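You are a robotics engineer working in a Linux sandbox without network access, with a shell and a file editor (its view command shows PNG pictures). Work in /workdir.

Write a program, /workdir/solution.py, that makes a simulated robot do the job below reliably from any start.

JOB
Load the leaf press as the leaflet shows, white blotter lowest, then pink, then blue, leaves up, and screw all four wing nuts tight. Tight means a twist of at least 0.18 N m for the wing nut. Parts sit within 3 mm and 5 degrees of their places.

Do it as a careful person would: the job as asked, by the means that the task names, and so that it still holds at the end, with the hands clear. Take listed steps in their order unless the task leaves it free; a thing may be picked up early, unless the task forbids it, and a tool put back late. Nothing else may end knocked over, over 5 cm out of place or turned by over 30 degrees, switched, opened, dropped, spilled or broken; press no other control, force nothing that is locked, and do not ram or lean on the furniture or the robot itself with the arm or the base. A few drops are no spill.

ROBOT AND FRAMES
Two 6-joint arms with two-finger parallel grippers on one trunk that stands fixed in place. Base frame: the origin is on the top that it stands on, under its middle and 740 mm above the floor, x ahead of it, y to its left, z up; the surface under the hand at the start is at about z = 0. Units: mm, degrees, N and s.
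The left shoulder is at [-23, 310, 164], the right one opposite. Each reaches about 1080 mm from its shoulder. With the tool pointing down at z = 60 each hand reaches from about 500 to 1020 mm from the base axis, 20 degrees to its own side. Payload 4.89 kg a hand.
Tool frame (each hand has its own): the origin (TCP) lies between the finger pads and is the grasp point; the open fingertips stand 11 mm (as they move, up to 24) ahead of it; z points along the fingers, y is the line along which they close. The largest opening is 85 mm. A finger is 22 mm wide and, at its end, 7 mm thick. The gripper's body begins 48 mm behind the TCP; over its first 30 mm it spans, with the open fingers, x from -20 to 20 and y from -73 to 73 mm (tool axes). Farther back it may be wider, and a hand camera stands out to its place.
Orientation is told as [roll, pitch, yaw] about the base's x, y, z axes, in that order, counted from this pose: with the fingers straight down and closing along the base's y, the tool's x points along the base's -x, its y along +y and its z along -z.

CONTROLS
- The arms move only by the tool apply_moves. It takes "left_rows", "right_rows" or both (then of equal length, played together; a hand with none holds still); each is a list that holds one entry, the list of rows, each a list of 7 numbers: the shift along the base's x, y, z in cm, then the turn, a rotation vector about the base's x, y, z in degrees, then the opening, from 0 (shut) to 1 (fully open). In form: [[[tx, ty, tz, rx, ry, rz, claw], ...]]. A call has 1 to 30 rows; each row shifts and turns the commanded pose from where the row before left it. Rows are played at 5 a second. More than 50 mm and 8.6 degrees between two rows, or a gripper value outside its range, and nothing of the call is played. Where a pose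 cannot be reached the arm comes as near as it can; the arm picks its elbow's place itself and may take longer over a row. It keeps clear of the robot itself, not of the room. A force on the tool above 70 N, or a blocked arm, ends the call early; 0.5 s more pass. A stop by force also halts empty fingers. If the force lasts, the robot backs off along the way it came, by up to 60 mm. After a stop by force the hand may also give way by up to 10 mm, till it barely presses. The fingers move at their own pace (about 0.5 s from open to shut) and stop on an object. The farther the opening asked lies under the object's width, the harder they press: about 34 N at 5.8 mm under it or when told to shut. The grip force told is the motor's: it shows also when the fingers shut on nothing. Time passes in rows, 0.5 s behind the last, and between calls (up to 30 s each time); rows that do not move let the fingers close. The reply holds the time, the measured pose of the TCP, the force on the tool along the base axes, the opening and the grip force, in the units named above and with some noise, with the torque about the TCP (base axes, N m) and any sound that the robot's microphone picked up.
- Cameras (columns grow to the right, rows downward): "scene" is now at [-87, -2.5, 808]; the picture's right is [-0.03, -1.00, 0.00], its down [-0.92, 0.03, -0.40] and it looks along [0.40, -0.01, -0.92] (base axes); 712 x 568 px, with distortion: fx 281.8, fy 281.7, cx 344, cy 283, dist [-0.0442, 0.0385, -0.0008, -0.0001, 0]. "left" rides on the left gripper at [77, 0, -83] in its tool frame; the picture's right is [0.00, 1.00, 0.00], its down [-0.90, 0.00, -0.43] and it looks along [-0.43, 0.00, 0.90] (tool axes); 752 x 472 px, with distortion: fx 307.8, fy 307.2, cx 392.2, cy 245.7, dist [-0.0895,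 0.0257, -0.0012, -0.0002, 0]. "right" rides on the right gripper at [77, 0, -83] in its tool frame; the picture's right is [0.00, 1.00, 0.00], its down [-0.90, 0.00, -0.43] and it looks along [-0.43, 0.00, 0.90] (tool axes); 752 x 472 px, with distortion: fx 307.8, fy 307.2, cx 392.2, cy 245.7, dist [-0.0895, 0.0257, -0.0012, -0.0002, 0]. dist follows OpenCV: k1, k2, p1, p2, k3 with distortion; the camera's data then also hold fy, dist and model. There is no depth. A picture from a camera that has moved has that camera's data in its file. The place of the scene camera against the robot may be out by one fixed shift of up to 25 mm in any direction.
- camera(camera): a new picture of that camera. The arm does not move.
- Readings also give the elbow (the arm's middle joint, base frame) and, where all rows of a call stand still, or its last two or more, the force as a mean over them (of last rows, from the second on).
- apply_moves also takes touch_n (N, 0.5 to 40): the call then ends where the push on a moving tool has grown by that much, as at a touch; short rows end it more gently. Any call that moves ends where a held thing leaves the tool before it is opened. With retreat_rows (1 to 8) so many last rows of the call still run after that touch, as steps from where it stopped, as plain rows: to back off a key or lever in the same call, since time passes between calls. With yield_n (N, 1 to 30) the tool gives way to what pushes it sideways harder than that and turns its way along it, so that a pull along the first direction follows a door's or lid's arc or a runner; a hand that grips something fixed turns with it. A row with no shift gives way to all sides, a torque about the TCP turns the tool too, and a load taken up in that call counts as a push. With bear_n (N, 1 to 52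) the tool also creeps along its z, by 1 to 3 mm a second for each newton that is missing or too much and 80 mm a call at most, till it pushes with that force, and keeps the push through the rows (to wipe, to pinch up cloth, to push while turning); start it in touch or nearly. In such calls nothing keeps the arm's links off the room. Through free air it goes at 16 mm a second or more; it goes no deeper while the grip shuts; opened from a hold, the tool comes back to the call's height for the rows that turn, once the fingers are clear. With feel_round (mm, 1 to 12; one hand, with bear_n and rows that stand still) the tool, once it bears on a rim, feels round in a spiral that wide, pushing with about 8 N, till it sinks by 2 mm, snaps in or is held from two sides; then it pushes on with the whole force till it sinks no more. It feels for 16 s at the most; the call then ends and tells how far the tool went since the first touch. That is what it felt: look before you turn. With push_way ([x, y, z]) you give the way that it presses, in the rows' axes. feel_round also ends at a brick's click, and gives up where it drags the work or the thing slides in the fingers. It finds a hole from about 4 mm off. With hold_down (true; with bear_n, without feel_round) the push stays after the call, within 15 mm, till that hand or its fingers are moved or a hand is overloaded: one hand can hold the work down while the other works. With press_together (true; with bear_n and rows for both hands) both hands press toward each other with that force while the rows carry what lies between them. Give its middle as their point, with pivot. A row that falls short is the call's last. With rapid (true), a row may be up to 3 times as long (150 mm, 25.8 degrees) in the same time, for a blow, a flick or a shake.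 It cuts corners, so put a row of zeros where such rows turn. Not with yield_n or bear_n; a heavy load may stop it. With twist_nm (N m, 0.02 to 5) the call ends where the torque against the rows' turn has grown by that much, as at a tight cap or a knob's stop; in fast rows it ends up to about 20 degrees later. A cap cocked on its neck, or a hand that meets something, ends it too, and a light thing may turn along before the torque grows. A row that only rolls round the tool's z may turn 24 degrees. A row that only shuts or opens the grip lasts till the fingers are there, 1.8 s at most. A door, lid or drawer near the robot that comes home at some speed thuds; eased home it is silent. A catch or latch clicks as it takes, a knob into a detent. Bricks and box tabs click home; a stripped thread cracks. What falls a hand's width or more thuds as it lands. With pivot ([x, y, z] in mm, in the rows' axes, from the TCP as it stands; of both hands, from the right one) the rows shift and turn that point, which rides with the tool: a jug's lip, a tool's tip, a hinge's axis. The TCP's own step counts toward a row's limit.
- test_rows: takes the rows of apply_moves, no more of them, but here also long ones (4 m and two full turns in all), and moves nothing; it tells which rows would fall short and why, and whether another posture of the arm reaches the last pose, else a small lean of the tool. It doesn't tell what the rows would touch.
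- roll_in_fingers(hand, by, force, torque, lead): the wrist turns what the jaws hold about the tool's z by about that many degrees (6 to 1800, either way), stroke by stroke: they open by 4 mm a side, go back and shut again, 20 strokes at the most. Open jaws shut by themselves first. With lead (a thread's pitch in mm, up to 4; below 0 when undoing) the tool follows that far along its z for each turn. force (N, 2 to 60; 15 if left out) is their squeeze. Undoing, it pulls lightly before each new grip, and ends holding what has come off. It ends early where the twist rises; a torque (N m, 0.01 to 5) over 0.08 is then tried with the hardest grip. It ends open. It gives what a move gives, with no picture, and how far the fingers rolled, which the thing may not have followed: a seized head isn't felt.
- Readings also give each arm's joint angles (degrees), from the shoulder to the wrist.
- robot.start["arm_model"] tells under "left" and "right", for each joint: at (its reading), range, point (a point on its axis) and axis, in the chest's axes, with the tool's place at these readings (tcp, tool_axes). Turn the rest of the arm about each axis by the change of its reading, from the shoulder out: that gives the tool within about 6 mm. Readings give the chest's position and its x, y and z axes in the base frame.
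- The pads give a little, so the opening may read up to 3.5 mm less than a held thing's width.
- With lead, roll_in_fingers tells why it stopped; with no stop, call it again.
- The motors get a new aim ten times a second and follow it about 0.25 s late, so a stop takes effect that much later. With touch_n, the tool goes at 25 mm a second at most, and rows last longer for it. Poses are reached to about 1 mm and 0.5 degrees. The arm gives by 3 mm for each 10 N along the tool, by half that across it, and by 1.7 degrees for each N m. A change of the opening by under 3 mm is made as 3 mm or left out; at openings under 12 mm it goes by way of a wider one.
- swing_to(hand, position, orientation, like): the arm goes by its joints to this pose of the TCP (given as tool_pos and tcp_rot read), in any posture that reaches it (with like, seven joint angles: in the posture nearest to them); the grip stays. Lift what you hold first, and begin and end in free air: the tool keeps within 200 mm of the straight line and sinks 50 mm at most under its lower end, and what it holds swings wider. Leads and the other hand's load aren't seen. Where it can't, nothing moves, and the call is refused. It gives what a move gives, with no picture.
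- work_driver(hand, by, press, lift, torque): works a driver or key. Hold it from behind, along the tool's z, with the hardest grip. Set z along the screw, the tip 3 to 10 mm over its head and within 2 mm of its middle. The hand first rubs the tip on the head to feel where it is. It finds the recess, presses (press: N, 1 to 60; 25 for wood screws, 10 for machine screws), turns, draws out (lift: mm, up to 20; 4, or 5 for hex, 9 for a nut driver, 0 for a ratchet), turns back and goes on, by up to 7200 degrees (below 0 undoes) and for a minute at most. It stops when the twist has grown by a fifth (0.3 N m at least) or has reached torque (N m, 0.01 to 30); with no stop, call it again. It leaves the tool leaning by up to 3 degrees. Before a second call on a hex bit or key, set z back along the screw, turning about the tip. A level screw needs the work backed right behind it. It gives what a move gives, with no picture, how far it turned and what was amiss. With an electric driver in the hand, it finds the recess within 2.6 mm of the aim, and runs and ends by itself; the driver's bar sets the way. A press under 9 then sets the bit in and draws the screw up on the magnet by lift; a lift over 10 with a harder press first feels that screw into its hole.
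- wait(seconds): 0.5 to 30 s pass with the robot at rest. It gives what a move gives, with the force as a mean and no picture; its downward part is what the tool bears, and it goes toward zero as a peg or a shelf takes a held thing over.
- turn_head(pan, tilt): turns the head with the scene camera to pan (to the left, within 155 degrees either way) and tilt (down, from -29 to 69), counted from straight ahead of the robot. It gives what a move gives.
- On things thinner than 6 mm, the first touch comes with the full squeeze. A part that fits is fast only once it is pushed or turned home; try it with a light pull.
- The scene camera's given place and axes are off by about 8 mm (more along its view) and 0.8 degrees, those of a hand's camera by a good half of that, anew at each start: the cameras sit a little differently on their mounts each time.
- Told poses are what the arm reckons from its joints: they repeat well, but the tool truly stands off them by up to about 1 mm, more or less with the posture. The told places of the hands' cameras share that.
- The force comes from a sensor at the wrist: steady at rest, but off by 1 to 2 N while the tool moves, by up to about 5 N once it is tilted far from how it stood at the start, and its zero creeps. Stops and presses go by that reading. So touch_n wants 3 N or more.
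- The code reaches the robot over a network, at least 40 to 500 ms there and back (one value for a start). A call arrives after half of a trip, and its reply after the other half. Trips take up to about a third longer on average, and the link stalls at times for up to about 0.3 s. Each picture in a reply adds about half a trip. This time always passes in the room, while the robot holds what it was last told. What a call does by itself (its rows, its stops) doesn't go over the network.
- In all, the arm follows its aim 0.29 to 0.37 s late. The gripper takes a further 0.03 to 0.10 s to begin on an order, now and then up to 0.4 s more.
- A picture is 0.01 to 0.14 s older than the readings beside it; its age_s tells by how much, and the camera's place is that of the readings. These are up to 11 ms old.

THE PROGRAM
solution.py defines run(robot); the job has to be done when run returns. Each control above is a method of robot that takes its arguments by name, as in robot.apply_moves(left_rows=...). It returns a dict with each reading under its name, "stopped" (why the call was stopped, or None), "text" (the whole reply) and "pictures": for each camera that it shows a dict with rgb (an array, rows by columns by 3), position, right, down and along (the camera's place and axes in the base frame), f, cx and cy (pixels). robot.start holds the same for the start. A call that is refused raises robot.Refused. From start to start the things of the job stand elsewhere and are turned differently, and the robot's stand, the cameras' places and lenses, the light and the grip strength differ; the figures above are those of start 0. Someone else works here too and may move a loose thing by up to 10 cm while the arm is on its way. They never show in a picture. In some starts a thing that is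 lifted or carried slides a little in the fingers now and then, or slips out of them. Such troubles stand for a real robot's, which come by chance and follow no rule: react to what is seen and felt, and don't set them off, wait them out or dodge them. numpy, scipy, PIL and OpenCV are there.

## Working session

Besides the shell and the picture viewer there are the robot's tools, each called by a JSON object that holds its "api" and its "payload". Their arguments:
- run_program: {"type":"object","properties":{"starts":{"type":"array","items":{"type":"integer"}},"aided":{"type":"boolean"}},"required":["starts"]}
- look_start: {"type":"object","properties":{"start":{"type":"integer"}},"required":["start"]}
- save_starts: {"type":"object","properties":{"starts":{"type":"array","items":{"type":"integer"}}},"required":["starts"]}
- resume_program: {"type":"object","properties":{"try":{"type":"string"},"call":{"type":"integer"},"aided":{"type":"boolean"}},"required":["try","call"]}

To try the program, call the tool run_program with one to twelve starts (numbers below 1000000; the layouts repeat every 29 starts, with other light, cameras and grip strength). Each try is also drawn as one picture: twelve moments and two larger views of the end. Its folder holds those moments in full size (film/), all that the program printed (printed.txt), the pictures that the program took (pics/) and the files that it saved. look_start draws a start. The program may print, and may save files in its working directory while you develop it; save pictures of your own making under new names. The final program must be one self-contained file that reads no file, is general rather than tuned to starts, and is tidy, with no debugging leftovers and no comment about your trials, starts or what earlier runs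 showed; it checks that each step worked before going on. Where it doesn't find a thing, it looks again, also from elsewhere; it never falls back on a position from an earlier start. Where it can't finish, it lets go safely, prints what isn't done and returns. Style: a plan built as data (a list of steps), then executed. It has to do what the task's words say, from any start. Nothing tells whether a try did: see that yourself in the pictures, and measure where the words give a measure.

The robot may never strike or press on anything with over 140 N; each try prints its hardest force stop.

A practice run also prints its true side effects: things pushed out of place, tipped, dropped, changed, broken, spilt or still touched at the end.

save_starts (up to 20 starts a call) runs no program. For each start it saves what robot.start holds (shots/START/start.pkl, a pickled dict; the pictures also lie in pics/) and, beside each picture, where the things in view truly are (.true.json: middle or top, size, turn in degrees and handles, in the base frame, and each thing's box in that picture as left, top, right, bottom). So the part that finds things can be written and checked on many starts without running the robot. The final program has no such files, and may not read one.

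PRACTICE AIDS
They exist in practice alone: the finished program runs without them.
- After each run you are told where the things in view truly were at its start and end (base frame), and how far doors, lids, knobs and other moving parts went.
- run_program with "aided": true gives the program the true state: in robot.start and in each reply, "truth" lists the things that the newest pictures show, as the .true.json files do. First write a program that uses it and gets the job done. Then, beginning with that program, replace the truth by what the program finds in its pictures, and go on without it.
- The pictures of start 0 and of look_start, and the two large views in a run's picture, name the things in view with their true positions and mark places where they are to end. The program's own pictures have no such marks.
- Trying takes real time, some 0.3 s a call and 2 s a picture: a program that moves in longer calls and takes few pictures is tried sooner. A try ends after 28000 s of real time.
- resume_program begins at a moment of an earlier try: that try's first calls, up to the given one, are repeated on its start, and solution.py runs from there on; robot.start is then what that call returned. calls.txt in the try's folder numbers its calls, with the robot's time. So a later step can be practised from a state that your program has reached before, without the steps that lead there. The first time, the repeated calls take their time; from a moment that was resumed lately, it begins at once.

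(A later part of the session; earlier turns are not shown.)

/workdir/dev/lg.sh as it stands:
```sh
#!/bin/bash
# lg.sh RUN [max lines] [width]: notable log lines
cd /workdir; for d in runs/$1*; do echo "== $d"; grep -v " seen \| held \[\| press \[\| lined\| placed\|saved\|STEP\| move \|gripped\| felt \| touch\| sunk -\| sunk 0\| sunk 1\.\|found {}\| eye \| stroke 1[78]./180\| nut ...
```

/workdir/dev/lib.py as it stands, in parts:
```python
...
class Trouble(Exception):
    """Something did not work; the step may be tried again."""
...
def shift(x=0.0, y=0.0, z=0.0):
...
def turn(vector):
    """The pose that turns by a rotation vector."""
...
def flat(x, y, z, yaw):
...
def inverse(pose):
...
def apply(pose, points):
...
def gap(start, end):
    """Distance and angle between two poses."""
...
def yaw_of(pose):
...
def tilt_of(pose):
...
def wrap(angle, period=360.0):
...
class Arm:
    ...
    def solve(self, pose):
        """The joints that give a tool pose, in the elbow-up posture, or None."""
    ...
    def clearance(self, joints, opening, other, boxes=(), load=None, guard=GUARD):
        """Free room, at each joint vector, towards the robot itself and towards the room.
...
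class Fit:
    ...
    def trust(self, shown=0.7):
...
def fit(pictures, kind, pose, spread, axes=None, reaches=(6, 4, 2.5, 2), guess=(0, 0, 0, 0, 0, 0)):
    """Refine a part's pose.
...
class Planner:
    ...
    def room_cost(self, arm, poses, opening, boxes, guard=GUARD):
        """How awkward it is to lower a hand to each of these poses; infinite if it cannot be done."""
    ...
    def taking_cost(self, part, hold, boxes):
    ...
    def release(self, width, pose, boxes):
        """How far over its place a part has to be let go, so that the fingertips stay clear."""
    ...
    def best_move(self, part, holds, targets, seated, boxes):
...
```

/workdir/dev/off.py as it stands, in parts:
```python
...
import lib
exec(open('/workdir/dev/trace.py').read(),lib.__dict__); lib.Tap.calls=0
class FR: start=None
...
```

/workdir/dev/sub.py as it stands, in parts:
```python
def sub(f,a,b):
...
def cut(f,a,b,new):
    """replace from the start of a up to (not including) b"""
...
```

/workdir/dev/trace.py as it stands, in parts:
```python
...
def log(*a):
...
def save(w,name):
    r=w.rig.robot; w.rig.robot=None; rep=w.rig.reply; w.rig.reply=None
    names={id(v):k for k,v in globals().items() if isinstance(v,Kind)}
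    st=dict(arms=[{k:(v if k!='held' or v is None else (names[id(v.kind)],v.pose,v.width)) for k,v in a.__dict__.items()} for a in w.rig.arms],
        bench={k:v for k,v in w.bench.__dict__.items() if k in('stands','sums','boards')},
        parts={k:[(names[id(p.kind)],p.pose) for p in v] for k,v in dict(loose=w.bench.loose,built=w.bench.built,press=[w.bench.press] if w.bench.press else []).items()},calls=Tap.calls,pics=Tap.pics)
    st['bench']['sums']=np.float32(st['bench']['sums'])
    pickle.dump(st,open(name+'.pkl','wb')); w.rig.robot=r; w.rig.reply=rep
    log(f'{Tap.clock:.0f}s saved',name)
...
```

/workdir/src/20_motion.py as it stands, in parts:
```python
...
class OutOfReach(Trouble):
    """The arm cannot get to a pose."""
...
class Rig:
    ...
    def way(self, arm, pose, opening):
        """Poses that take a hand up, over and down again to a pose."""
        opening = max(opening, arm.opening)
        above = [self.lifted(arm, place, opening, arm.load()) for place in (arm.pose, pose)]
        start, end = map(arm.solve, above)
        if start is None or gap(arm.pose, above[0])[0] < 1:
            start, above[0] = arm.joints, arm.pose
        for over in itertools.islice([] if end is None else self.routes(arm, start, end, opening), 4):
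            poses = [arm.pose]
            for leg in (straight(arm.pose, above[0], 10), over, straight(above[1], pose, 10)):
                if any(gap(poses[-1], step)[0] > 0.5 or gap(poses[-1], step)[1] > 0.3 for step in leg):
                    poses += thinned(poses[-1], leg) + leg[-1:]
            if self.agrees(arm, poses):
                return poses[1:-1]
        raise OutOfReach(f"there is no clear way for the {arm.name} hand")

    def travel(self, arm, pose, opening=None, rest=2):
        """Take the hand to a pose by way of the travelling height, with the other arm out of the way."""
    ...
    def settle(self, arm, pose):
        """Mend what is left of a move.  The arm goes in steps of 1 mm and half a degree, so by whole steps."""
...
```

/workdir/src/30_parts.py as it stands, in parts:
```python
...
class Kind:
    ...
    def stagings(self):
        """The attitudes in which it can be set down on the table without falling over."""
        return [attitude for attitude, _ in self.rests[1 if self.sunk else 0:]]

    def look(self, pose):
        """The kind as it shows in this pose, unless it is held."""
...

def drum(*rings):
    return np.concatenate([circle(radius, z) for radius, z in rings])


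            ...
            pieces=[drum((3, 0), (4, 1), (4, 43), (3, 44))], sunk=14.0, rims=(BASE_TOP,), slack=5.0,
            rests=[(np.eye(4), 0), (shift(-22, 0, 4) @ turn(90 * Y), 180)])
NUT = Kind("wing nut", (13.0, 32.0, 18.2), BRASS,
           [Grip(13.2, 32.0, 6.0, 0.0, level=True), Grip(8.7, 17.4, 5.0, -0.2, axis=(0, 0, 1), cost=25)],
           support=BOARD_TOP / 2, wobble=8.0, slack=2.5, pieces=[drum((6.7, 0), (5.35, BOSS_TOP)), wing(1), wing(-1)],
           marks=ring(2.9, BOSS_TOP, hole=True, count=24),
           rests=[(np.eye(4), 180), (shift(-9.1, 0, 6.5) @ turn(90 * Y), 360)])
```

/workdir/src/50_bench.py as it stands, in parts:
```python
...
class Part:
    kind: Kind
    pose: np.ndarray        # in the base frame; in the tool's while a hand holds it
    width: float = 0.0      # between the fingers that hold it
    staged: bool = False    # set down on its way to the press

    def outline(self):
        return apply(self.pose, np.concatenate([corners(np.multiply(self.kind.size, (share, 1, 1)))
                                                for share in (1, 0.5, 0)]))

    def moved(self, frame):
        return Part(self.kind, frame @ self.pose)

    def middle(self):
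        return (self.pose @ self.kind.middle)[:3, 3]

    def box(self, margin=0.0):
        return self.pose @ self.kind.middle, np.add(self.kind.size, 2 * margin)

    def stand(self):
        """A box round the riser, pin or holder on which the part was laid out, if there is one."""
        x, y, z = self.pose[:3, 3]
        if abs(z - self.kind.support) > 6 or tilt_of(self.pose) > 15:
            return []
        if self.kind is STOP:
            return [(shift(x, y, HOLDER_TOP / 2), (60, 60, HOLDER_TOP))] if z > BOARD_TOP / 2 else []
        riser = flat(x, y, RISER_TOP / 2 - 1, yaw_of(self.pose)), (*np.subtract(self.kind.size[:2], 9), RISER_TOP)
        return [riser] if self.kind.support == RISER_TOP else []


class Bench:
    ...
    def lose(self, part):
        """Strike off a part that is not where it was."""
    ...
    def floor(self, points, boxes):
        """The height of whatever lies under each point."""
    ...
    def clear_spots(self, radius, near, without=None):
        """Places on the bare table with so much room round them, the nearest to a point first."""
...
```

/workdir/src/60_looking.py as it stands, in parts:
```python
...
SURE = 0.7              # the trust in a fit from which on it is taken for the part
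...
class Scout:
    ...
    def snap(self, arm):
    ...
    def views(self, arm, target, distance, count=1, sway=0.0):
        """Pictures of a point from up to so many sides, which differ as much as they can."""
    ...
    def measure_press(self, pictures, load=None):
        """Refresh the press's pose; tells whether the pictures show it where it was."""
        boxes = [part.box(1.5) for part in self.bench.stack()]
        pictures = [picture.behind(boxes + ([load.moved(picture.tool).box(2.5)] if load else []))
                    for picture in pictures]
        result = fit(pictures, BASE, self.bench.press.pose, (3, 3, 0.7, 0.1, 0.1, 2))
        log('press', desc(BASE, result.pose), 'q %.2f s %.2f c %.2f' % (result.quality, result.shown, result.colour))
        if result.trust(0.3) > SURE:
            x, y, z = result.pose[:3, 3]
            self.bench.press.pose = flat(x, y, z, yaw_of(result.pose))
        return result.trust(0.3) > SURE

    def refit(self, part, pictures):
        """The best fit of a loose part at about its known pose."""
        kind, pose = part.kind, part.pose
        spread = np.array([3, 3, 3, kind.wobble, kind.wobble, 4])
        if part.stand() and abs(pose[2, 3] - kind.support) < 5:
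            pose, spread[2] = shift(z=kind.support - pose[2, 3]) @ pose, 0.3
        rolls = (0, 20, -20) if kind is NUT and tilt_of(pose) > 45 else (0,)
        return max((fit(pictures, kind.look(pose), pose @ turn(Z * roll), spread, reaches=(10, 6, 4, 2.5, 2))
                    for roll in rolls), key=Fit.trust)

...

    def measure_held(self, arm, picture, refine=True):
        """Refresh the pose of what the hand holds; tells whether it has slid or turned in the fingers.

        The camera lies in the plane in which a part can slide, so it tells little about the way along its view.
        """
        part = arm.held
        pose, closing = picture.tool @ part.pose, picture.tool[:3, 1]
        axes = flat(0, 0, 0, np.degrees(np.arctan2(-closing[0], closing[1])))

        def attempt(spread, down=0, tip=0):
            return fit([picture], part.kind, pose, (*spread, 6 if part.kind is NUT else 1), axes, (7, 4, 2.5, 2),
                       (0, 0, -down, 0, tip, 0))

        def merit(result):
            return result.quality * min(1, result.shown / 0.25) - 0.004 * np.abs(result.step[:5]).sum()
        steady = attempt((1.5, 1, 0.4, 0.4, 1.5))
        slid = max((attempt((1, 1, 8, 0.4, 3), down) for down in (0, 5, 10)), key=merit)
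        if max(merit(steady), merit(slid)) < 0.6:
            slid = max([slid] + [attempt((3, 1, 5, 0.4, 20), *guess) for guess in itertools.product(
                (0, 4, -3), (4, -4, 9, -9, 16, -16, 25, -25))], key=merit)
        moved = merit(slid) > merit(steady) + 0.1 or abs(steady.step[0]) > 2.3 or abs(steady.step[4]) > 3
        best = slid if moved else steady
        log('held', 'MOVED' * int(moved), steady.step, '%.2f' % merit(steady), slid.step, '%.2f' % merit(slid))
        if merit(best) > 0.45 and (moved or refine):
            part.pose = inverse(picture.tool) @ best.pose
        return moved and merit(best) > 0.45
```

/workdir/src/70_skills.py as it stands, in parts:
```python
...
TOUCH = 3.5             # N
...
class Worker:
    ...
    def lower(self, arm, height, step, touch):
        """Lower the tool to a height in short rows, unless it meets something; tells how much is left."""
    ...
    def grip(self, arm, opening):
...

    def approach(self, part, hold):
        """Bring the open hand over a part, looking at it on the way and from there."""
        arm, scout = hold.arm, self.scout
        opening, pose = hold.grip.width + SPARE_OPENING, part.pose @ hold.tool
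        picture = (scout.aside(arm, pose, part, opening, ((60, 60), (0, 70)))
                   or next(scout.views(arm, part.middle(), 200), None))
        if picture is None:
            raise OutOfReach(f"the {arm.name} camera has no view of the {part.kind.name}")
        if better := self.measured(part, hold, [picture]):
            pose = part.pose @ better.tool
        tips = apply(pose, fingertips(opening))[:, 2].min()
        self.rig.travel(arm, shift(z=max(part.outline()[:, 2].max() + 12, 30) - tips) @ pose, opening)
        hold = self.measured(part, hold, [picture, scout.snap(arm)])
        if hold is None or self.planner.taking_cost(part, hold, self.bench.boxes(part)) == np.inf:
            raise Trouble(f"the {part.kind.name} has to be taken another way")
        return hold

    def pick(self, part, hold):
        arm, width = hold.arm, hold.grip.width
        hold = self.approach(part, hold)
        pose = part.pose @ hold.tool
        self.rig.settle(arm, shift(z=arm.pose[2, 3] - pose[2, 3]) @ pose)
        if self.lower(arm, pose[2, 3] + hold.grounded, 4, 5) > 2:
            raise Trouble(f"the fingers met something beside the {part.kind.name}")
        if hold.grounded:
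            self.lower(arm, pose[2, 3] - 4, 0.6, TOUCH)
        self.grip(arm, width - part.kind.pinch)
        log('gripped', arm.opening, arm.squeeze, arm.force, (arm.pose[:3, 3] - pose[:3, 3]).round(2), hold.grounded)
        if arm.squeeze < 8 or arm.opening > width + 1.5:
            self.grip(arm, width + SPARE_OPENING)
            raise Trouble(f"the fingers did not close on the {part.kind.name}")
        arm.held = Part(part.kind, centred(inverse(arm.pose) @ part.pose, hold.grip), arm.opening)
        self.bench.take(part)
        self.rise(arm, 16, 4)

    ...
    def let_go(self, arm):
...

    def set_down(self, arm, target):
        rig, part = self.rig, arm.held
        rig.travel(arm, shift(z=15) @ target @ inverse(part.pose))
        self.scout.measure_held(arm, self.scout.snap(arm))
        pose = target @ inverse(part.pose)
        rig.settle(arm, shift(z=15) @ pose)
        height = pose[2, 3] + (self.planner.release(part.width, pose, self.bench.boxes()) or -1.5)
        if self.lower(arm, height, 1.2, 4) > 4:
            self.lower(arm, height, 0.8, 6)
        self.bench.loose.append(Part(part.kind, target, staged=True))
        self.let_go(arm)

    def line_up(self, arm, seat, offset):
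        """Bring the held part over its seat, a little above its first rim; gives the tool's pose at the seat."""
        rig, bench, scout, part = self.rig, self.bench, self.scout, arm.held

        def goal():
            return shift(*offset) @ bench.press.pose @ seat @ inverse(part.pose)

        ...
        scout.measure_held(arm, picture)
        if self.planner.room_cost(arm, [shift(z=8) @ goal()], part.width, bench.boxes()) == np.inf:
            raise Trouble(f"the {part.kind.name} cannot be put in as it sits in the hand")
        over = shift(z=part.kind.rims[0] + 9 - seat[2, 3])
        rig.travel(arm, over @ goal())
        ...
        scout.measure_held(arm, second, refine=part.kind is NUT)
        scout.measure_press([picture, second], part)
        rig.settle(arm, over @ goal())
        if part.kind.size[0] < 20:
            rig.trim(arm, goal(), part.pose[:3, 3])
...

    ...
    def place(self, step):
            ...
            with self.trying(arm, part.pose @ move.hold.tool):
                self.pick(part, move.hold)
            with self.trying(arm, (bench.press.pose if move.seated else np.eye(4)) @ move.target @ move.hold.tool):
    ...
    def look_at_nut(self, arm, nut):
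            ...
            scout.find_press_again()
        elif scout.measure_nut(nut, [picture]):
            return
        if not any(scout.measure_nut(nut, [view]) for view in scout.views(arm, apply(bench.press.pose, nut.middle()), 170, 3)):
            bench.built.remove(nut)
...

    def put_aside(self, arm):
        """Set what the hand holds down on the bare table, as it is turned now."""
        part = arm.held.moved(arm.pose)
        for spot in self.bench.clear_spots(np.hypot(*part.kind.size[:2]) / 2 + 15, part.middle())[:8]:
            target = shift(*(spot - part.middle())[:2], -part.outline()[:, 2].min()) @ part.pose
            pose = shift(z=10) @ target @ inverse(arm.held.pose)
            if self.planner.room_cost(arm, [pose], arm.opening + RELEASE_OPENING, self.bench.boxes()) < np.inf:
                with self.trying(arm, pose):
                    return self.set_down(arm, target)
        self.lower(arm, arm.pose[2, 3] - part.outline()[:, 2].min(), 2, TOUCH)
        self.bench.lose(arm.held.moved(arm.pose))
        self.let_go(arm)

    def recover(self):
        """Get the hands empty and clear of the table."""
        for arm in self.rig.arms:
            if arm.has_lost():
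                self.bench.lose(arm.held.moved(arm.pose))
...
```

```bash
cd /workdir; cat > /tmp/e.py <<'E'
from sub import *
sub('30_parts.py','''           rests=[(np.eye(4), 180), (shift(-9.1, 0, 6.5) @ turn(90 * Y), 360)])''','''           rests=[(np.eye(4), 180), (on_side(90, 9.1, 6.5), 360), (on_side(116, 9.1, 6.0), 360)])''')
sub('30_parts.py','(shift(-22, 0, 4) @ turn(90 * Y), 180)','(on_side(90, 22, 4), 180)')
sub('30_parts.py','''def drum(*rings):''','''def on_side(angle, middle, height):
    """The attitude of a part that has fallen over towards x, with its middle at a height."""
    return shift(z=height) @ turn(angle * Y) @ shift(z=-middle)


def drum(*rings):''')
sub('30_parts.py','''        return [attitude for attitude, _ in self.rests[1 if self.sunk else 0:]]''','''        return [attitude for attitude, _ in self.rests[1 if self.sunk else 0:2]]''')
cut('60_looking.py','''        rolls = (0, 20, -20)''','''    def measure_held''','''        starts = [pose]
        if kind is NUT and tilt_of(pose) > 45:      # it may have rolled on one wing, or tipped on both
            heading = flat(*part.middle(), np.degrees(np.arctan2(pose[1, 2], pose[0, 2])))
            starts += [heading @ turn(Y * tip) @ turn(Z * roll) @ inverse(kind.middle)
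                       for tip, roll in ((90, 0), (90, 18), (90, -18), (116, 0))]
        return max((fit(pictures, kind.look(start), start, spread, reaches=(10, 6, 4, 2.5, 2)) for start in starts),
                   key=Fit.trust)

    def measure_nut(self, nut, picture, weight):
        """Refresh the turn and, with that weight, the height of a nut on its stud; tells whether it is there."""
        press = self.bench.press.pose
        best = max((fit([picture], NUT, press @ shift(z=higher) @ nut.pose @ turn(Z * yaw), (0.4, 0.4, 2, 1, 1, 8),
                        reaches=(8, 5, 3, 2)) for yaw in range(0, 180, 20) for higher in (0, 3)), key=Fit.trust)
        pose = inverse(press) @ best.pose
        log('nut', nut.pose[2, 3].round(1), pose[:3, 3], 'yaw %.0f tilt %.0f t %.2f' % (wrap(yaw_of(pose) - yaw_of(nut.pose), 180), tilt_of(pose), best.trust()))
        if best.trust() > 0.5:
            nut.pose = flat(*nut.pose[:2, 3], nut.pose[2, 3] + weight * (pose[2, 3] - nut.pose[2, 3]), yaw_of(pose))
        return best.trust() > 0.5

''')
sub('60_looking.py','''        if result.trust(0.3) > SURE:''','''        if result.trust(0.15) > SURE:''')
sub('60_looking.py','''        return result.trust(0.3) > SURE''','''        return result.trust(0.15) > SURE''')
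sub('70_skills.py','scout.measure_nut(nut, [picture])','scout.measure_nut(nut, picture, 0.5)')
sub('70_skills.py','''        if not any(scout.measure_nut(nut, [view]) for view in scout.views(arm, apply(bench.press.pose, nut.middle()), 170, 3)):''','''        views = scout.views(arm, apply(bench.press.pose, nut.middle()), 170, 3)
        if not any(scout.measure_nut(nut, view, 0.1) for view in views):''')
sub('50_bench.py','''    staged: bool = False    # set down on its way to the press
''','''    origin: object = None   # the tool's pose when it took the part
    staged: bool = False    # set down on its way to the press
''')
# approach validates the whole move
sub('70_skills.py','''    def approach(self, part, hold):
        """Bring the open hand over a part, looking at it on the way and from there."""
        arm, scout = hold.arm, self.scout
''','''    def approach(self, part, move):
        """Bring the open hand over a part, looking at it on the way and from there; gives the hold."""
        hold, arm, scout = move.hold, move.hold.arm, self.scout
''')
sub('70_skills.py','''        if hold is None or self.planner.taking_cost(part, hold, self.bench.boxes(part)) == np.inf:
''','''        if not hold or not self.planner.best_move(part, [hold], [move.target], move.seated, self.bench.boxes(part)):
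''')
sub('70_skills.py','''    def pick(self, part, hold):
        arm, width = hold.arm, hold.grip.width
        hold = self.approach(part, hold)
        pose = part.pose @ hold.tool
''','''    def pick(self, part, move):
        hold = self.approach(part, move)
        arm, width, pose = hold.arm, hold.grip.width, part.pose @ hold.tool
''')
sub('70_skills.py','hold.grip), arm.opening)','hold.grip), arm.opening, arm.pose)')
sub('70_skills.py','self.pick(part, move.hold)','self.pick(part, move)')
cut('70_skills.py','''    def set_down(self''','''        if self.lower(arm, height, 1.2, 4) > 4:''','''    def release_pose(self, arm, target):
        """Where the hand can let go of what it holds, as that sits in it now, to leave it at a target."""
        part, boxes = arm.held, self.bench.boxes()
        pose = target @ inverse(part.pose)
        drop = self.planner.release(part.width, pose, boxes)
        if drop > 10 or self.planner.room_cost(arm, [shift(z=drop + 2) @ pose], part.width + 2, boxes) == np.inf:
            raise OutOfReach(f"the {part.kind.name} cannot be put there as it sits in the hand")
        return shift(z=drop or -1.5) @ pose

    def set_down(self, arm, target):
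        rig, part = self.rig, arm.held
        rig.travel(arm, shift(z=16) @ self.release_pose(arm, target))
        self.scout.measure_held(arm, self.scout.snap(arm))
        pose = self.release_pose(arm, target)
        rig.settle(arm, shift(z=16) @ pose)
        height = pose[2, 3]
''')
sub('70_skills.py','''        if self.planner.room_cost(arm, [shift(z=8) @ goal()], part.width, bench.boxes()) == np.inf:
            raise Trouble(f"the {part.kind.name} cannot be put in as it sits in the hand")
''','''        self.release_pose(arm, bench.press.pose @ seat)
''')
sub('70_skills.py','''        scout.measure_press([picture, second], part)
''','''        scout.measure_press([picture, second], part)
        self.release_pose(arm, bench.press.pose @ seat)
''')
cut('70_skills.py','''    def put_aside(self''','''    def recover(''','''    def put_aside(self, arm):
        """Set what the hand holds down again, on the bare table or where it came from, leaning as it was taken."""
        bench, part = self.bench, arm.held.moved(arm.held.origin)
        points, middle = part.outline(), part.middle()
        back = shift(z=(bench.floor(points, bench.boxes()) - points[:, 2]).max()) @ part.pose
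        level = shift(*-middle[:2], -points[:, 2].min()) @ part.pose
        spots = bench.clear_spots(np.hypot(*part.kind.size[:2]) / 2 + 18, middle)[:6]
        targets = [flat(*spot, yaw) @ level for spot in spots for yaw in (0, 90, -90, 180)]
        for target in [back, *targets] if part.kind.size[0] > 50 else [*targets, back]:
            with suppress(OutOfReach):
                return self.set_down(arm, target)
        self.rig.travel(arm, shift(z=20) @ arm.held.origin)
        self.lower(arm, arm.held.origin[2, 3], 1.2, TOUCH)
        bench.lose(part)
        self.let_go(arm)

''')
sub('20_motion.py','''        if start is None or gap(arm.pose, above[0])[0] < 1:''','''        goal = arm.solve(pose)
        if goal is None or arm.clearance(goal, opening, None)[1].min() < 0:
            end = None
        if start is None or gap(arm.pose, above[0])[0] < 1:''')
sub('/workdir/dev/trace.py','v.pose,v.width))','v.pose,v.width,v.origin))')
E
dev/py /tmp/e.py; dev/build.sh dev/trace.py dev/r1.py; cat dev/plan_test.py
```

```text
import sys; sys.path.insert(0,'/workdir/dev')
from viz import *
KINDS=[BASE,WHITE_BLOTTER,PINK_BLOTTER,BLUE_BLOTTER,CARD,PLATE,BATTEN,WASHER,STOP,NUT]
LAY=pickle.load(open('/workdir/dev/layouts.pkl','rb'))
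class FR: pass
def seats_of(kind,x,y,z,yaw):
    return [flat(x,y,z,yaw+a) for a in (range(0,360,30) if kind.round or kind is NUT else (0,180))]
STEPS=[(STOP,*h,3,0) for h in STOP_HOLES]; z=14
for k in (WHITE_BLOTTER,CARD,PINK_BLOTTER,CARD,BLUE_BLOTTER,CARD,PLATE): STEPS.append((k,0,0,z,0)); z+=k.size[2]
STEPS+=[(BATTEN,x,0,z,90) for x in(50,-50)]+[(WASHER,*s,z+12,0) for s in STUDS]+[(NUT,*s,63,0) for s in STUDS]
def world(s):
    P,A,truth,st=survey_pics(s); r=FR(); r.start=st; rig=Rig(r); b=Bench()
    for a in A.values(): a.grey=np.median([p.grey for p in P if p.arm is a][:3],0)
    for p in P: p.grey=p.table_colour(); b.chart(p)
    for k,pose,i in LAY[s]:
        kind=KINDS[k]; pose=pose.copy()
        if kind in (NUT,BATTEN):
            m=(pose@kind.middle)[:3,3]; fl=b.floor(m[None],[])[0]
            if kind is NUT:
                up=tilt_of(pose)<45; yaw=yaw_of(pose) if up else np.degrees(np.arctan2(pose[1,2],pose[0,2]))
                pose=flat(m[0],m[1],fl,yaw)@kind.rests[0 if up else 1][0]
            else: pose=flat(m[0],m[1],fl,yaw_of(pose))
        else: pose=flat(*pose[:2,3],kind.support,yaw_of(pose))
        if kind is BASE: b.press=Part(kind,pose)
        else: b.loose.append(Part(kind,pose)); b.stands+=b.loose[-1].stand()
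    return rig,b
def work(s):
    cv2.setNumThreads(1)
    rig,b=world(s); pl=Planner(rig,b); out=[]; t0=time.time()
    for a in rig.arms: a.parking=100
    for kind,*at in STEPS:
        part=next(p for p in b.loose if p.kind is kind); o=kind.name.split()[-1][:2]+':'
        for _ in range(4):
            t=time.time(); m=pl.next_move(part,seats_of(kind,*at))
            if not m: o+='FAIL(%d,%d)'%tuple(part.middle()[:2]); break
            for a in rig.arms: a.parking=None if a is m.hold.arm else 100
            o+=m.hold.arm.name[0].upper()+(str(m.hold.lean) if m.hold.lean else '')+('x' if m.hold.grip is not kind.grips[0] else '')+('g' if m.hold.grounded else '')+('[%.0fs]'%(time.time()-t) if time.time()-t>6 else '')
            if m.seated:
                b.built.append(Part(kind,m.target))
                if kind is NUT:
                    b.built[-1].pose=shift(z=-5)@m.target
                    try: ar,_,an=pl.stroke(b.built[-1],180); o+='/'+ar.name[0]+('' if an==180 else str(int(an)))
                    except Trouble: o+='/NOSTROKE'
                break
            part.pose=m.target; o+='>'
        b.loose.remove(part); out.append(o)
    return f'{s} {time.time()-t0:.0f}s '+' '.join(o if len(o)>4 else o[-1] for o in out)
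if __name__=='__main__':
    import multiprocessing as mp
    with mp.Pool(2) as pool:
        for r in pool.imap(work,map(int,sys.argv[1:])): print(r,flush=True)
```

{"api": "run_program", "payload": {"starts": [0,2]}}

```text
start 0: the program ran to its end; ended at 2362 s after 1497 calls; force stops 0; side effects: none; picture: runs/042_start0/film.png
truly, at the start (base frame, mm): leaf press base middle [257.0, -84.0, 34.0], turned 55.0 degrees; end stop middle [259.0, 133.0, 29.0], turned -94.0 degrees; ivy blotter middle [422.0, 144.0, 16.0], turned -4.0 degrees; drying card middle [425.0, -458.0, 16.0], turned 0.0 degrees; fern blotter middle [434.0, 319.0, 16.0], turned -4.0 degrees; drying card middle [425.0, -282.0, 16.0], turned 0.0 degrees; willow blotter middle [428.0, 232.0, 16.0], turned -4.0 degrees; drying card middle [425.0, -370.0, 16.0], turned 0.0 degrees; pressing plate middle [289.0, 284.0, 19.0], turned -94.0 degrees; clamp batten middle [294.0, -280.0, 12.0], turned -112.0 degrees; clamp batten middle [90.0, -274.0, 6.0], turned 136.0 degrees; wide washer middle [226.0, 351.0, 15.0], turned -94.0 degrees; wide washer middle [223.0, 301.0, 15.0], turned -94.0 degrees; wide washer middle [219.0, 252.0, 15.0], turned -94.0 degrees; wide washer middle [215.0, 202.0, 15.0], turned -94.0 degrees; wing nut middle [314.0, -425.0, 13.0], turned -143.0 degrees
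truly, at the end (base frame, mm): leaf press base middle [251.0, -80.0, 34.0], turned 56.0 degrees; end stop middle [203.0, -151.0, 25.0], turned -38.0 degrees; end stop middle [298.0, -8.0, 25.0], turned -39.0 degrees; ivy blotter middle [251.0, -79.0, 15.0], turned 56.0 degrees; drying card middle [251.0, -79.0, 33.0], turned 56.0 degrees; fern blotter middle [251.0, -79.0, 22.0], turned 56.0 degrees; drying card middle [251.0, -80.0, 19.0], turned 57.0 degrees; willow blotter middle [252.0, -79.0, 29.0], turned 56.0 degrees; drying card middle [251.0, -79.0, 26.0], turned 56.0 degrees; pressing plate middle [251.0, -78.0, 39.0], turned -124.0 degrees; clamp batten middle [279.0, -38.0, 50.0], turned -34.0 degrees; clamp batten middle [223.0, -120.0, 50.0], turned 146.0 degrees; wide washer middle [305.0, -57.0, 56.0], turned 20.0 degrees; wide washer middle [251.0, -20.0, 56.0], turned -41.0 degrees; wing nut middle [251.0, -140.0, 66.0], turned 68.0 degrees; wing nut middle [306.0, -56.0, 66.0], turned 27.0 degrees
ALL DONE

start 2: the program ran to its end; ended at 1176 s after 741 calls; force stops 0; side effects: none; picture: runs/042_start2/film.png
truly, at the start (base frame, mm): leaf press base middle [327.0, -71.0, 34.0], turned -55.0 degrees; end stop middle [308.0, 151.0, 29.0], turned -90.0 degrees; end stop middle [264.0, 127.0, 29.0], turned -90.0 degrees; ivy blotter middle [426.0, 149.0, 16.0], turned 0.0 degrees; drying card middle [427.0, -439.0, 16.0], turned -1.0 degrees; fern blotter middle [425.0, 325.0, 16.0], turned 0.0 degrees; drying card middle [428.0, -263.0, 16.0], turned -1.0 degrees; willow blotter middle [426.0, 237.0, 16.0], turned 0.0 degrees; drying card middle [427.0, -351.0, 16.0], turned -1.0 degrees; pressing plate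 middle [283.0, 279.0, 19.0], turned -90.0 degrees; clamp batten middle [294.0, -466.0, 12.0], turned -91.0 degrees; wide washer middle [215.0, 341.0, 15.0], turned -90.0 degrees; wide washer middle [215.0, 291.0, 15.0], turned -90.0 degrees; wide washer middle [216.0, 241.0, 15.0], turned -90.0 degrees; wide washer middle [216.0, 191.0, 15.0], turned -90.0 degrees; wing nut middle [303.0, -255.0, 13.0], turned 133.0 degrees
truly, at the end (base frame, mm): leaf press base middle [327.0, -71.0, 34.0], turned -55.0 degrees; end stop middle [375.0, -142.0, 25.0], turned 34.0 degrees; end stop middle [277.0, -1.0, 25.0], turned 36.0 degrees; ivy blotter middle [327.0, -72.0, 15.0], turned -55.0 degrees; drying card middle [327.0, -71.0, 32.0], turned 125.0 degrees; fern blotter middle [326.0, -72.0, 22.0], turned -55.0 degrees; drying card middle [326.0, -72.0, 19.0], turned -55.0 degrees; willow blotter middle [326.0, -72.0, 29.0], turned -55.0 degrees; drying card middle [326.0, -72.0, 26.0], turned -55.0 degrees; pressing plate middle [327.0, -72.0, 39.0], turned -55.0 degrees; clamp batten middle [298.0, -31.0, 49.0], turned -145.0 degrees; clamp batten middle [355.0, -113.0, 49.0], turned 35.0 degrees; wide washer middle [328.0, -132.0, 56.0], turned -92.0 degrees; wide washer middle [326.0, -11.0, 56.0], turned -153.0 degrees; wide washer middle [382.0, -94.0, 56.0], turned 88.0 degrees; wide washer middle [271.0, -49.0, 56.0], turned 16.0 degrees
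GAVE UP 18 run down: wing nut at (50.0, 33.0), 63 mm up
```

```bash
cd /workdir; dev/lg.sh 042 70 190
```

```text
== runs/042_start0
137 p31 sunk 9.3 drop 0.0
196 p44 held MOVED [0.8 -1.6 -0.2 0. -0.4 -0.2] 0.49 [0.4 0.3 -5.7 0.1 0.1 -0.1] 0.97
224 p50 stopped: stopped in row 21 (left hand): the held thing left the tool; the commanded pose is now the measured one 55.2 0.0
224 p50 TROUBLE the pink blotter slipped out of the left hand
227 p51 candidate pink blotter 1.0 [338.3 -141.5 2.] yaw 53.8 tilt 0.1
238 p53 stopped: stopped in row 2 (left hand): the held thing left the tool; the commanded pose is now the measured one 55.2 1.0
239 p53 TROUBLE the fingers did not close on the pink blotter
253 p55 SHORT left [338.2 -142.3 35.8] [-0.7 -0.2 4.3] [0. 0. 0.] q [51.3 30.6 100.2 130.8 90. -75.2] other [-100.1 -12.4 107.9 95.7 89.8 -15.4] own [134.3 133.9] every row is in reach
253 p55 TROUBLE the left hand fell short
263 p56 candidate pink blotter 1.0 [338. -142.1 2.] yaw 53.7 tilt 0.1
453 p97 vetoed
459 p97 vetoed
499 p106 held MOVED [-0.6 -0.7 -0.1 -0.1 0.9 -0.] 0.54 [0.3 -0.6 -1.4 -0.1 0.9 0.] 0.70
507 p108 sunk 2.6 drop 3.4
600 p127 vetoed
604 p127 vetoed
611 p129 TROUBLE the wing nut has to be taken another way
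622 p131 TROUBLE the wing nut has to be taken another way
653 p136 TROUBLE the wing nut has to be taken another way
685 p141 TROUBLE the wing nut has to be taken another way
712 p144 vetoed
738 p148 TROUBLE the wing nut is not where it was
917 p165 stroke 42/180 tip 69.4 3.3 [-1. -0.5 0.6] -0.16 True 
1075 p178 stroke 36/180 tip 69.6 3.3 [-1. -1. 1.] -0.16 True 
1230 p191 stroke 41/180 tip 70.2 3.3 [-1.1 -1.4 1.3] -0.12 True 
1232 p191 TROUBLE no wing nut was found that a hand can take
1238 p192 TROUBLE no wing nut was found that a hand can take
1241 p193 TROUBLE no wing nut was found that a hand can take
1244 p194 TROUBLE no wing nut was found that a hand can take
1247 p195 TROUBLE no wing nut was found that a hand can take
1278 p201 TROUBLE the wing nut has to be taken another way
1427 p214 stroke 39/180 tip 69.8 3.3 [0.6 -0.2 0.2] -0.15 True 
1436 p215 stroke 54/84 tip 67.5 3.3 [0.6 -0.4 2.3] -0.26 True 
1443 p216 stroke 3/84 tip 67.8 3.3 [0.7 0.2 1.5] -0.27 True 
1454 p217 stroke 41/84 tip 67.2 3.3 [1.9 0.8 1.1] -0.25 True 
1460 p218 stroke 3/84 tip 67.3 3.3 [2.7 0.9 0.] -0.18 True 
1470 p219 stroke 70/84 tip 67.2 3.3 [2. 0.1 1.3] -0.02 True 
1476 p220 stroke 9/84 tip 67.4 3.3 [1.2 -0.8 2.1] 0.01 True 
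1486 p221 stroke 56/84 tip 67.8 3.3 [1.9 -0.4 1.8] 0.01 True 
1492 p222 stroke 20/84 tip 67.6 3.3 [1.1 0.6 1.1] -0.18 True 
1497 p222 real {'test_rows': 47, 'apply_moves': 1099, 'camera': 162} 1513
1494 p222 2355s saved s26
== runs/042_start2
314 p71 held MOVED [0.4 1.2 0. 0. -0.3 0.] 0.48 [0.3 -0. 4.8 -0. -0.2 0.] 0.86
366 p81 vetoed
372 p81 vetoed
467 p102 held MOVED [0.7 -0.4 0.1 0. -0.9 -0.] 0.52 [-0.4 -0.3 2. 0. -5.4 0.] 0.66
476 p104 sunk 4.7 drop 5.0
489 p107 sunk 4.6 drop 5.3
502 p110 sunk 4.8 drop 5.0
514 p113 sunk 4.6 drop 5.3
526 p116 sunk 4.8 drop 5.0
609 p134 TROUBLE the wing nut has to be taken another way
620 p136 TROUBLE the wing nut has to be taken another way
635 p139 held MOVED [0.8 0.4 0.2 -0. -4. -0.6] 0.92 [0.3 0.5 0.6 -0. -4.1 -0.1] 0.89
647 p141 TROUBLE the wing nut has to be taken another way
676 p146 TROUBLE the wing nut has to be taken another way
706 p151 TROUBLE the wing nut has to be taken another way
720 p153 TROUBLE the fingers did not close on the wing nut
725 p154 TROUBLE the wing nut is not where it was
738 p157 TROUBLE the wing nut has to be taken another way
741 p157 real {'test_rows': 34, 'apply_moves': 343, 'camera': 122} 634
602 p132 929s saved s18
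```

```bash
cd /workdir && awk '$1>=455 && $1<=545' runs/042_start2/log.txt | grep -v " press \[\|saved\|torque grew" | cut -c1-130; echo; awk '$1>=602' runs/042_start2/log.txt | grep -v " press \[\|saved\|torque grew"| cut -c1-130
```

```text
457 p100 seen 1 [215.4 242.8 15.] yaw 0.0 tilt 0.5 q 1.00 s 1.00 c 0.75
460 p101 seen 2 [215.2 242.9 14.3] yaw 0.0 tilt 0.8 q 1.00 s 1.00 c 0.75
462 p101 gripped 17.9 20.6 [0.1 -0.7 0.8] [-0.2 0.1 -0.3] False
467 p102 held MOVED [0.7 -0.4 0.1 0. -0.9 -0.] 0.52 [-0.4 -0.3 2. 0. -5.4 0.] 0.66
470 p103 held [-0.2 -0.2 0.1 -0. -0.8 0.] 0.61 [-0.3 -0.2 0.1 0. -1. 0.] 0.61
472 p103 lined [-0.2 0.3 -0.1] [-0.9 -0.8 -0.2]
475 p104 held [0.2 -0.2 0.1 -0. -1. -0.] 0.78 [-0.1 -0.2 0.4 -0. -1.6 -0.] 0.80
476 p104 touch [0. 0.1 4.7] [0.2 -0.1 1.1]
476 p104 sunk 4.7 drop 5.0
480 p105 held [-0.7 -0.3 0. 0. -1.4 -0.] 0.73 [-0.3 -0.3 -0.3 0. -1.9 0.] 0.70
483 p106 held [0.2 0.2 0.1 0. -1. 0.] 0.73 [-0.1 0.2 0.4 0. -1. 0.] 0.71
485 p106 lined [0.2 0.8 -0.1] [0.9 -0.5 -0.2]
487 p106 touch [0.3 -0.6 1.4] [0. 0. 1.1]
488 p107 held [1. 0.3 -0. -0. 1.3 0.] 0.75 [-0.2 0.3 0.7 0. -1.4 -0.] 0.78
489 p107 touch [0. 0. 4.6] [0.1 -0.4 1.3]
489 p107 sunk 4.6 drop 5.3
493 p108 held [0.4 0.1 0.1 0. -0.5 0.] 0.71 [-0. 0.1 0.5 0. -0.2 0.] 0.71
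496 p109 held [0.2 0.2 0.1 -0. -0.9 -0.] 0.61 [-0.1 0.1 0.5 -0. -1. -0.] 0.64
498 p109 lined [0. 0.1 0.3] [-0.4 0.4 -0.2]
500 p109 touch [0.2 -0.1 1.3] [0.6 0. 1.3]
501 p110 held [0.6 -0.2 -0.1 -0. 1.4 -0.] 0.73 [-0.2 -0.2 0.3 0. -1.8 0.] 0.75
502 p110 touch [0. 0. 4.8] [1.1 0.1 1.3]
502 p110 sunk 4.8 drop 5.0
506 p111 held [0.1 -0.1 0. 0. -0.3 0.] 0.71 [-0.1 -0. 0.3 0. -0.1 0.] 0.71
509 p112 held [-0.3 0.4 0. -0. -0.5 -0.] 0.67 [-0.2 0.4 -0.1 -0. -0.8 -0.] 0.73
510 p112 lined [-0.3 0. 0.] [-0. -1.2 0.4]
512 p112 touch [0.1 0.3 1.4] [0. -0.3 1.3]
513 p113 held [0.3 0.3 0. -0. -0.4 -0.] 0.73 [-0.1 0.3 0.5 -0. -1.1 -0.] 0.75
514 p113 touch [0.1 0. 4.6] [-0.1 -0.2 0.9]
514 p113 sunk 4.6 drop 5.3
518 p114 held [-0.3 0.2 -0. 0. 0.1 0.] 0.71 [-0.1 0.2 -0.2 0. -0. 0.] 0.71
521 p115 held [0.5 0.1 0.1 -0. -0.7 -0.] 0.71 [-0. 0.1 0.7 -0. -0.4 -0.] 0.68
522 p115 lined [-0. 0.4 0.2] [-0.9 0.7 -0.1]
524 p115 touch [0.1 -0.2 1.4] [0.1 0.2 0.7]
525 p116 held [0.5 0. -0.1 0. 1.2 -0.] 0.78 [-0.1 0. 0.2 0. -1.2 0.] 0.80
526 p116 touch [0. -0.1 4.8] [-0.2 0.1 1.1]
526 p116 sunk 4.8 drop 5.0
530 p117 held [-0. -0.3 0. 0. -0.1 -0.] 0.71 [-0.1 -0.3 0.1 0. -0.1 -0.] 0.71
533 p118 held [-0.1 0.6 -0. -0. -0.1 -0.] 0.67 [-0. 0.6 -0.1 -0. -0.3 -0.] 0.67
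534 p118 lined [-0.2 0.1 0.3] [-1.1 -0.4 -0.]
537 p119 held [0.5 0.2 -0. -0. 1.4 0.] 0.75 [0. 0.2 0.3 -0. 0.1 -0.] 0.76
538 p119 sunk -1.3 drop 5.3
542 p120 placed [-50.6 -32.9 56.5] yaw 30.0 tilt 0.2 q 0.86 s 1.00 c 0.99
543 p120 STEP 16 place: washer at (50.0, -33.0), 56 mm up
543 p120 move [214.9 291.5 16.8] yaw -0.0 tilt 0.2 right 0 False True

602 p132 STEP 18 run down: wing nut at (50.0, 33.0), 63 mm up
602 p132 move [302. -258.4 8.1] yaw 51.3 tilt 80.6 right 40 True False
606 p133 seen 1 [304.6 -257.6 8.] yaw 131.7 tilt 89.3 q 0.96 s 1.00 c 0.99
609 p134 seen 2 [304.7 -256. 11.6] yaw 139.4 tilt 91.4 q 0.83 s 1.00 c 0.97
609 p134 TROUBLE the wing nut has to be taken another way
610 p134 move [304.7 -256. 11.6] yaw 139.4 tilt 91.4 left 50 True False
617 p135 seen 1 [302.9 -255.5 9.4] yaw 133.7 tilt 89.6 q 0.96 s 1.00 c 0.97
620 p136 seen 2 [303.3 -254.9 10.] yaw 137.4 tilt 90.8 q 0.83 s 1.00 c 0.92
620 p136 TROUBLE the wing nut has to be taken another way
621 p136 move [303.3 -254.9 10.] yaw 137.4 tilt 90.8 left 0 False False
625 p137 seen 1 [303.6 -256.1 9.1] yaw 139.3 tilt 91.0 q 0.99 s 1.00 c 0.96
628 p138 seen 2 [303.9 -255.1 11.5] yaw 135.4 tilt 90.5 q 0.92 s 1.00 c 0.97
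631 p138 gripped 17.2 20.7 [0.1 0. 0.6] [0. 0.7 -0.3] False
635 p139 held MOVED [0.8 0.4 0.2 -0. -4. -0.6] 0.92 [0.3 0.5 0.6 -0. -4.1 -0.1] 0.89
639 p139 move [247. -159. 6.5] yaw 120.0 tilt 90.0 left -32 False False
644 p140 seen 1 [244.8 -160.7 4.9] yaw 29.9 tilt 89.9 q 0.94 s 1.00 c 0.98
647 p141 seen 2 [244.9 -160.2 5.5] yaw 29.7 tilt 90.1 q 0.86 s 1.00 c 0.98
647 p141 TROUBLE the wing nut has to be taken another way
648 p141 move [244.9 -160.2 5.5] yaw 29.7 tilt 90.1 left 0 False False
652 p142 seen 1 [244.9 -159.6 6.] yaw 26.3 tilt 91.3 q 0.91 s 1.00 c 0.94
655 p143 seen 2 [245.3 -159.8 5.4] yaw 26.1 tilt 91.5 q 0.89 s 1.00 c 0.94
658 p143 gripped 16.8 20.3 [0.8 -0.3 0.6] [-0.2 -0.1 0.1] False
662 p144 held [0.9 0.8 -0.1 -0.1 1.8 0.4] 0.87 [1. 0.8 -0.3 -0. 2.2 0.2] 0.87
666 p144 move [241. -150. 6.5] yaw 120.0 tilt 90.0 right -32 False False
673 p145 seen 1 [238.5 -152.1 6.1] yaw 26.9 tilt 90.3 q 0.97 s 1.00 c 0.99
676 p146 seen 2 [238.6 -151.7 6.6] yaw 26.9 tilt 90.4 q 0.88 s 1.00 c 0.99
676 p146 TROUBLE the wing nut has to be taken another way
677 p146 move [238.6 -151.7 6.6] yaw 26.9 tilt 90.4 right 0 False False
681 p147 seen 1 [238.8 -151.8 7.3] yaw -61.5 tilt 123.4 q 0.99 s 1.00 c 0.98
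684 p148 seen 2 [238.7 -151.9 7.1] yaw 19.6 tilt 92.6 q 0.89 s 1.00 c 0.95
688 p148 gripped 16.8 20.1 [-0.4 -0.3 1.1] [0.1 -0.5 0.4] False
692 p149 held [-0.3 -0.3 -0.2 -0. 1.9 -0.9] 0.83 [0.5 -0.4 -3. -0. -1.6 -1.3] 0.87
696 p149 move [235. -141. 6.5] yaw -150.0 tilt 90.0 left -32 False False
703 p150 seen 1 [236.3 -142.3 5.2] yaw 116.3 tilt 90.8 q 0.84 s 1.00 c 0.99
706 p151 seen 2 [236.1 -142.3 5.7] yaw 116.3 tilt 90.8 q 0.84 s 1.00 c 0.96
706 p151 TROUBLE the wing nut has to be taken another way
707 p151 move [236.1 -142.3 5.7] yaw 116.3 tilt 90.8 left 50 True False
712 p152 seen 1 [236.6 -143.1 5.] yaw 111.0 tilt 92.2 q 0.94 s 1.00 c 0.94
715 p153 seen 2 [235.3 -142.9 7.] yaw 110.0 tilt 92.5 q 0.89 s 1.00 c 0.93
718 p153 touch [0.1 -0.3 2.6] [0.9 -0.7 -1.2]
719 p153 gripped 26.8 0.5 [1.5 -0.4 2.] [-0.2 -0. -0.3] True
720 p153 TROUBLE the fingers did not close on the wing nut
721 p153 move [235.3 -142.9 7.] yaw 110.0 tilt 92.5 left 0 False False
725 p154 seen 1 [238.1 -146.5 6.7] yaw -60.5 tilt 89.5 q 0.30 s 1.00 c 0.71
725 p154 TROUBLE the wing nut is not where it was
728 p155 candidate wing nut 0.94 [236.2 -129.2 5.6] yaw -109.9 tilt 89.9
728 p155 move [236.2 -129.2 5.6] yaw -109.9 tilt 89.9 right -40 False False
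735 p156 seen 1 [235.2 -131. 6.9] yaw 72.4 tilt 89.6 q 0.92 s 1.00 c 0.99
738 p157 seen 2 [236.1 -130.8 6.5] yaw 68.5 tilt 90.8 q 0.91 s 1.00 c 0.99
738 p157 TROUBLE the wing nut has to be taken another way
741 p157 real {'test_rows': 34, 'apply_moves': 343, 'camera': 122} 634
```

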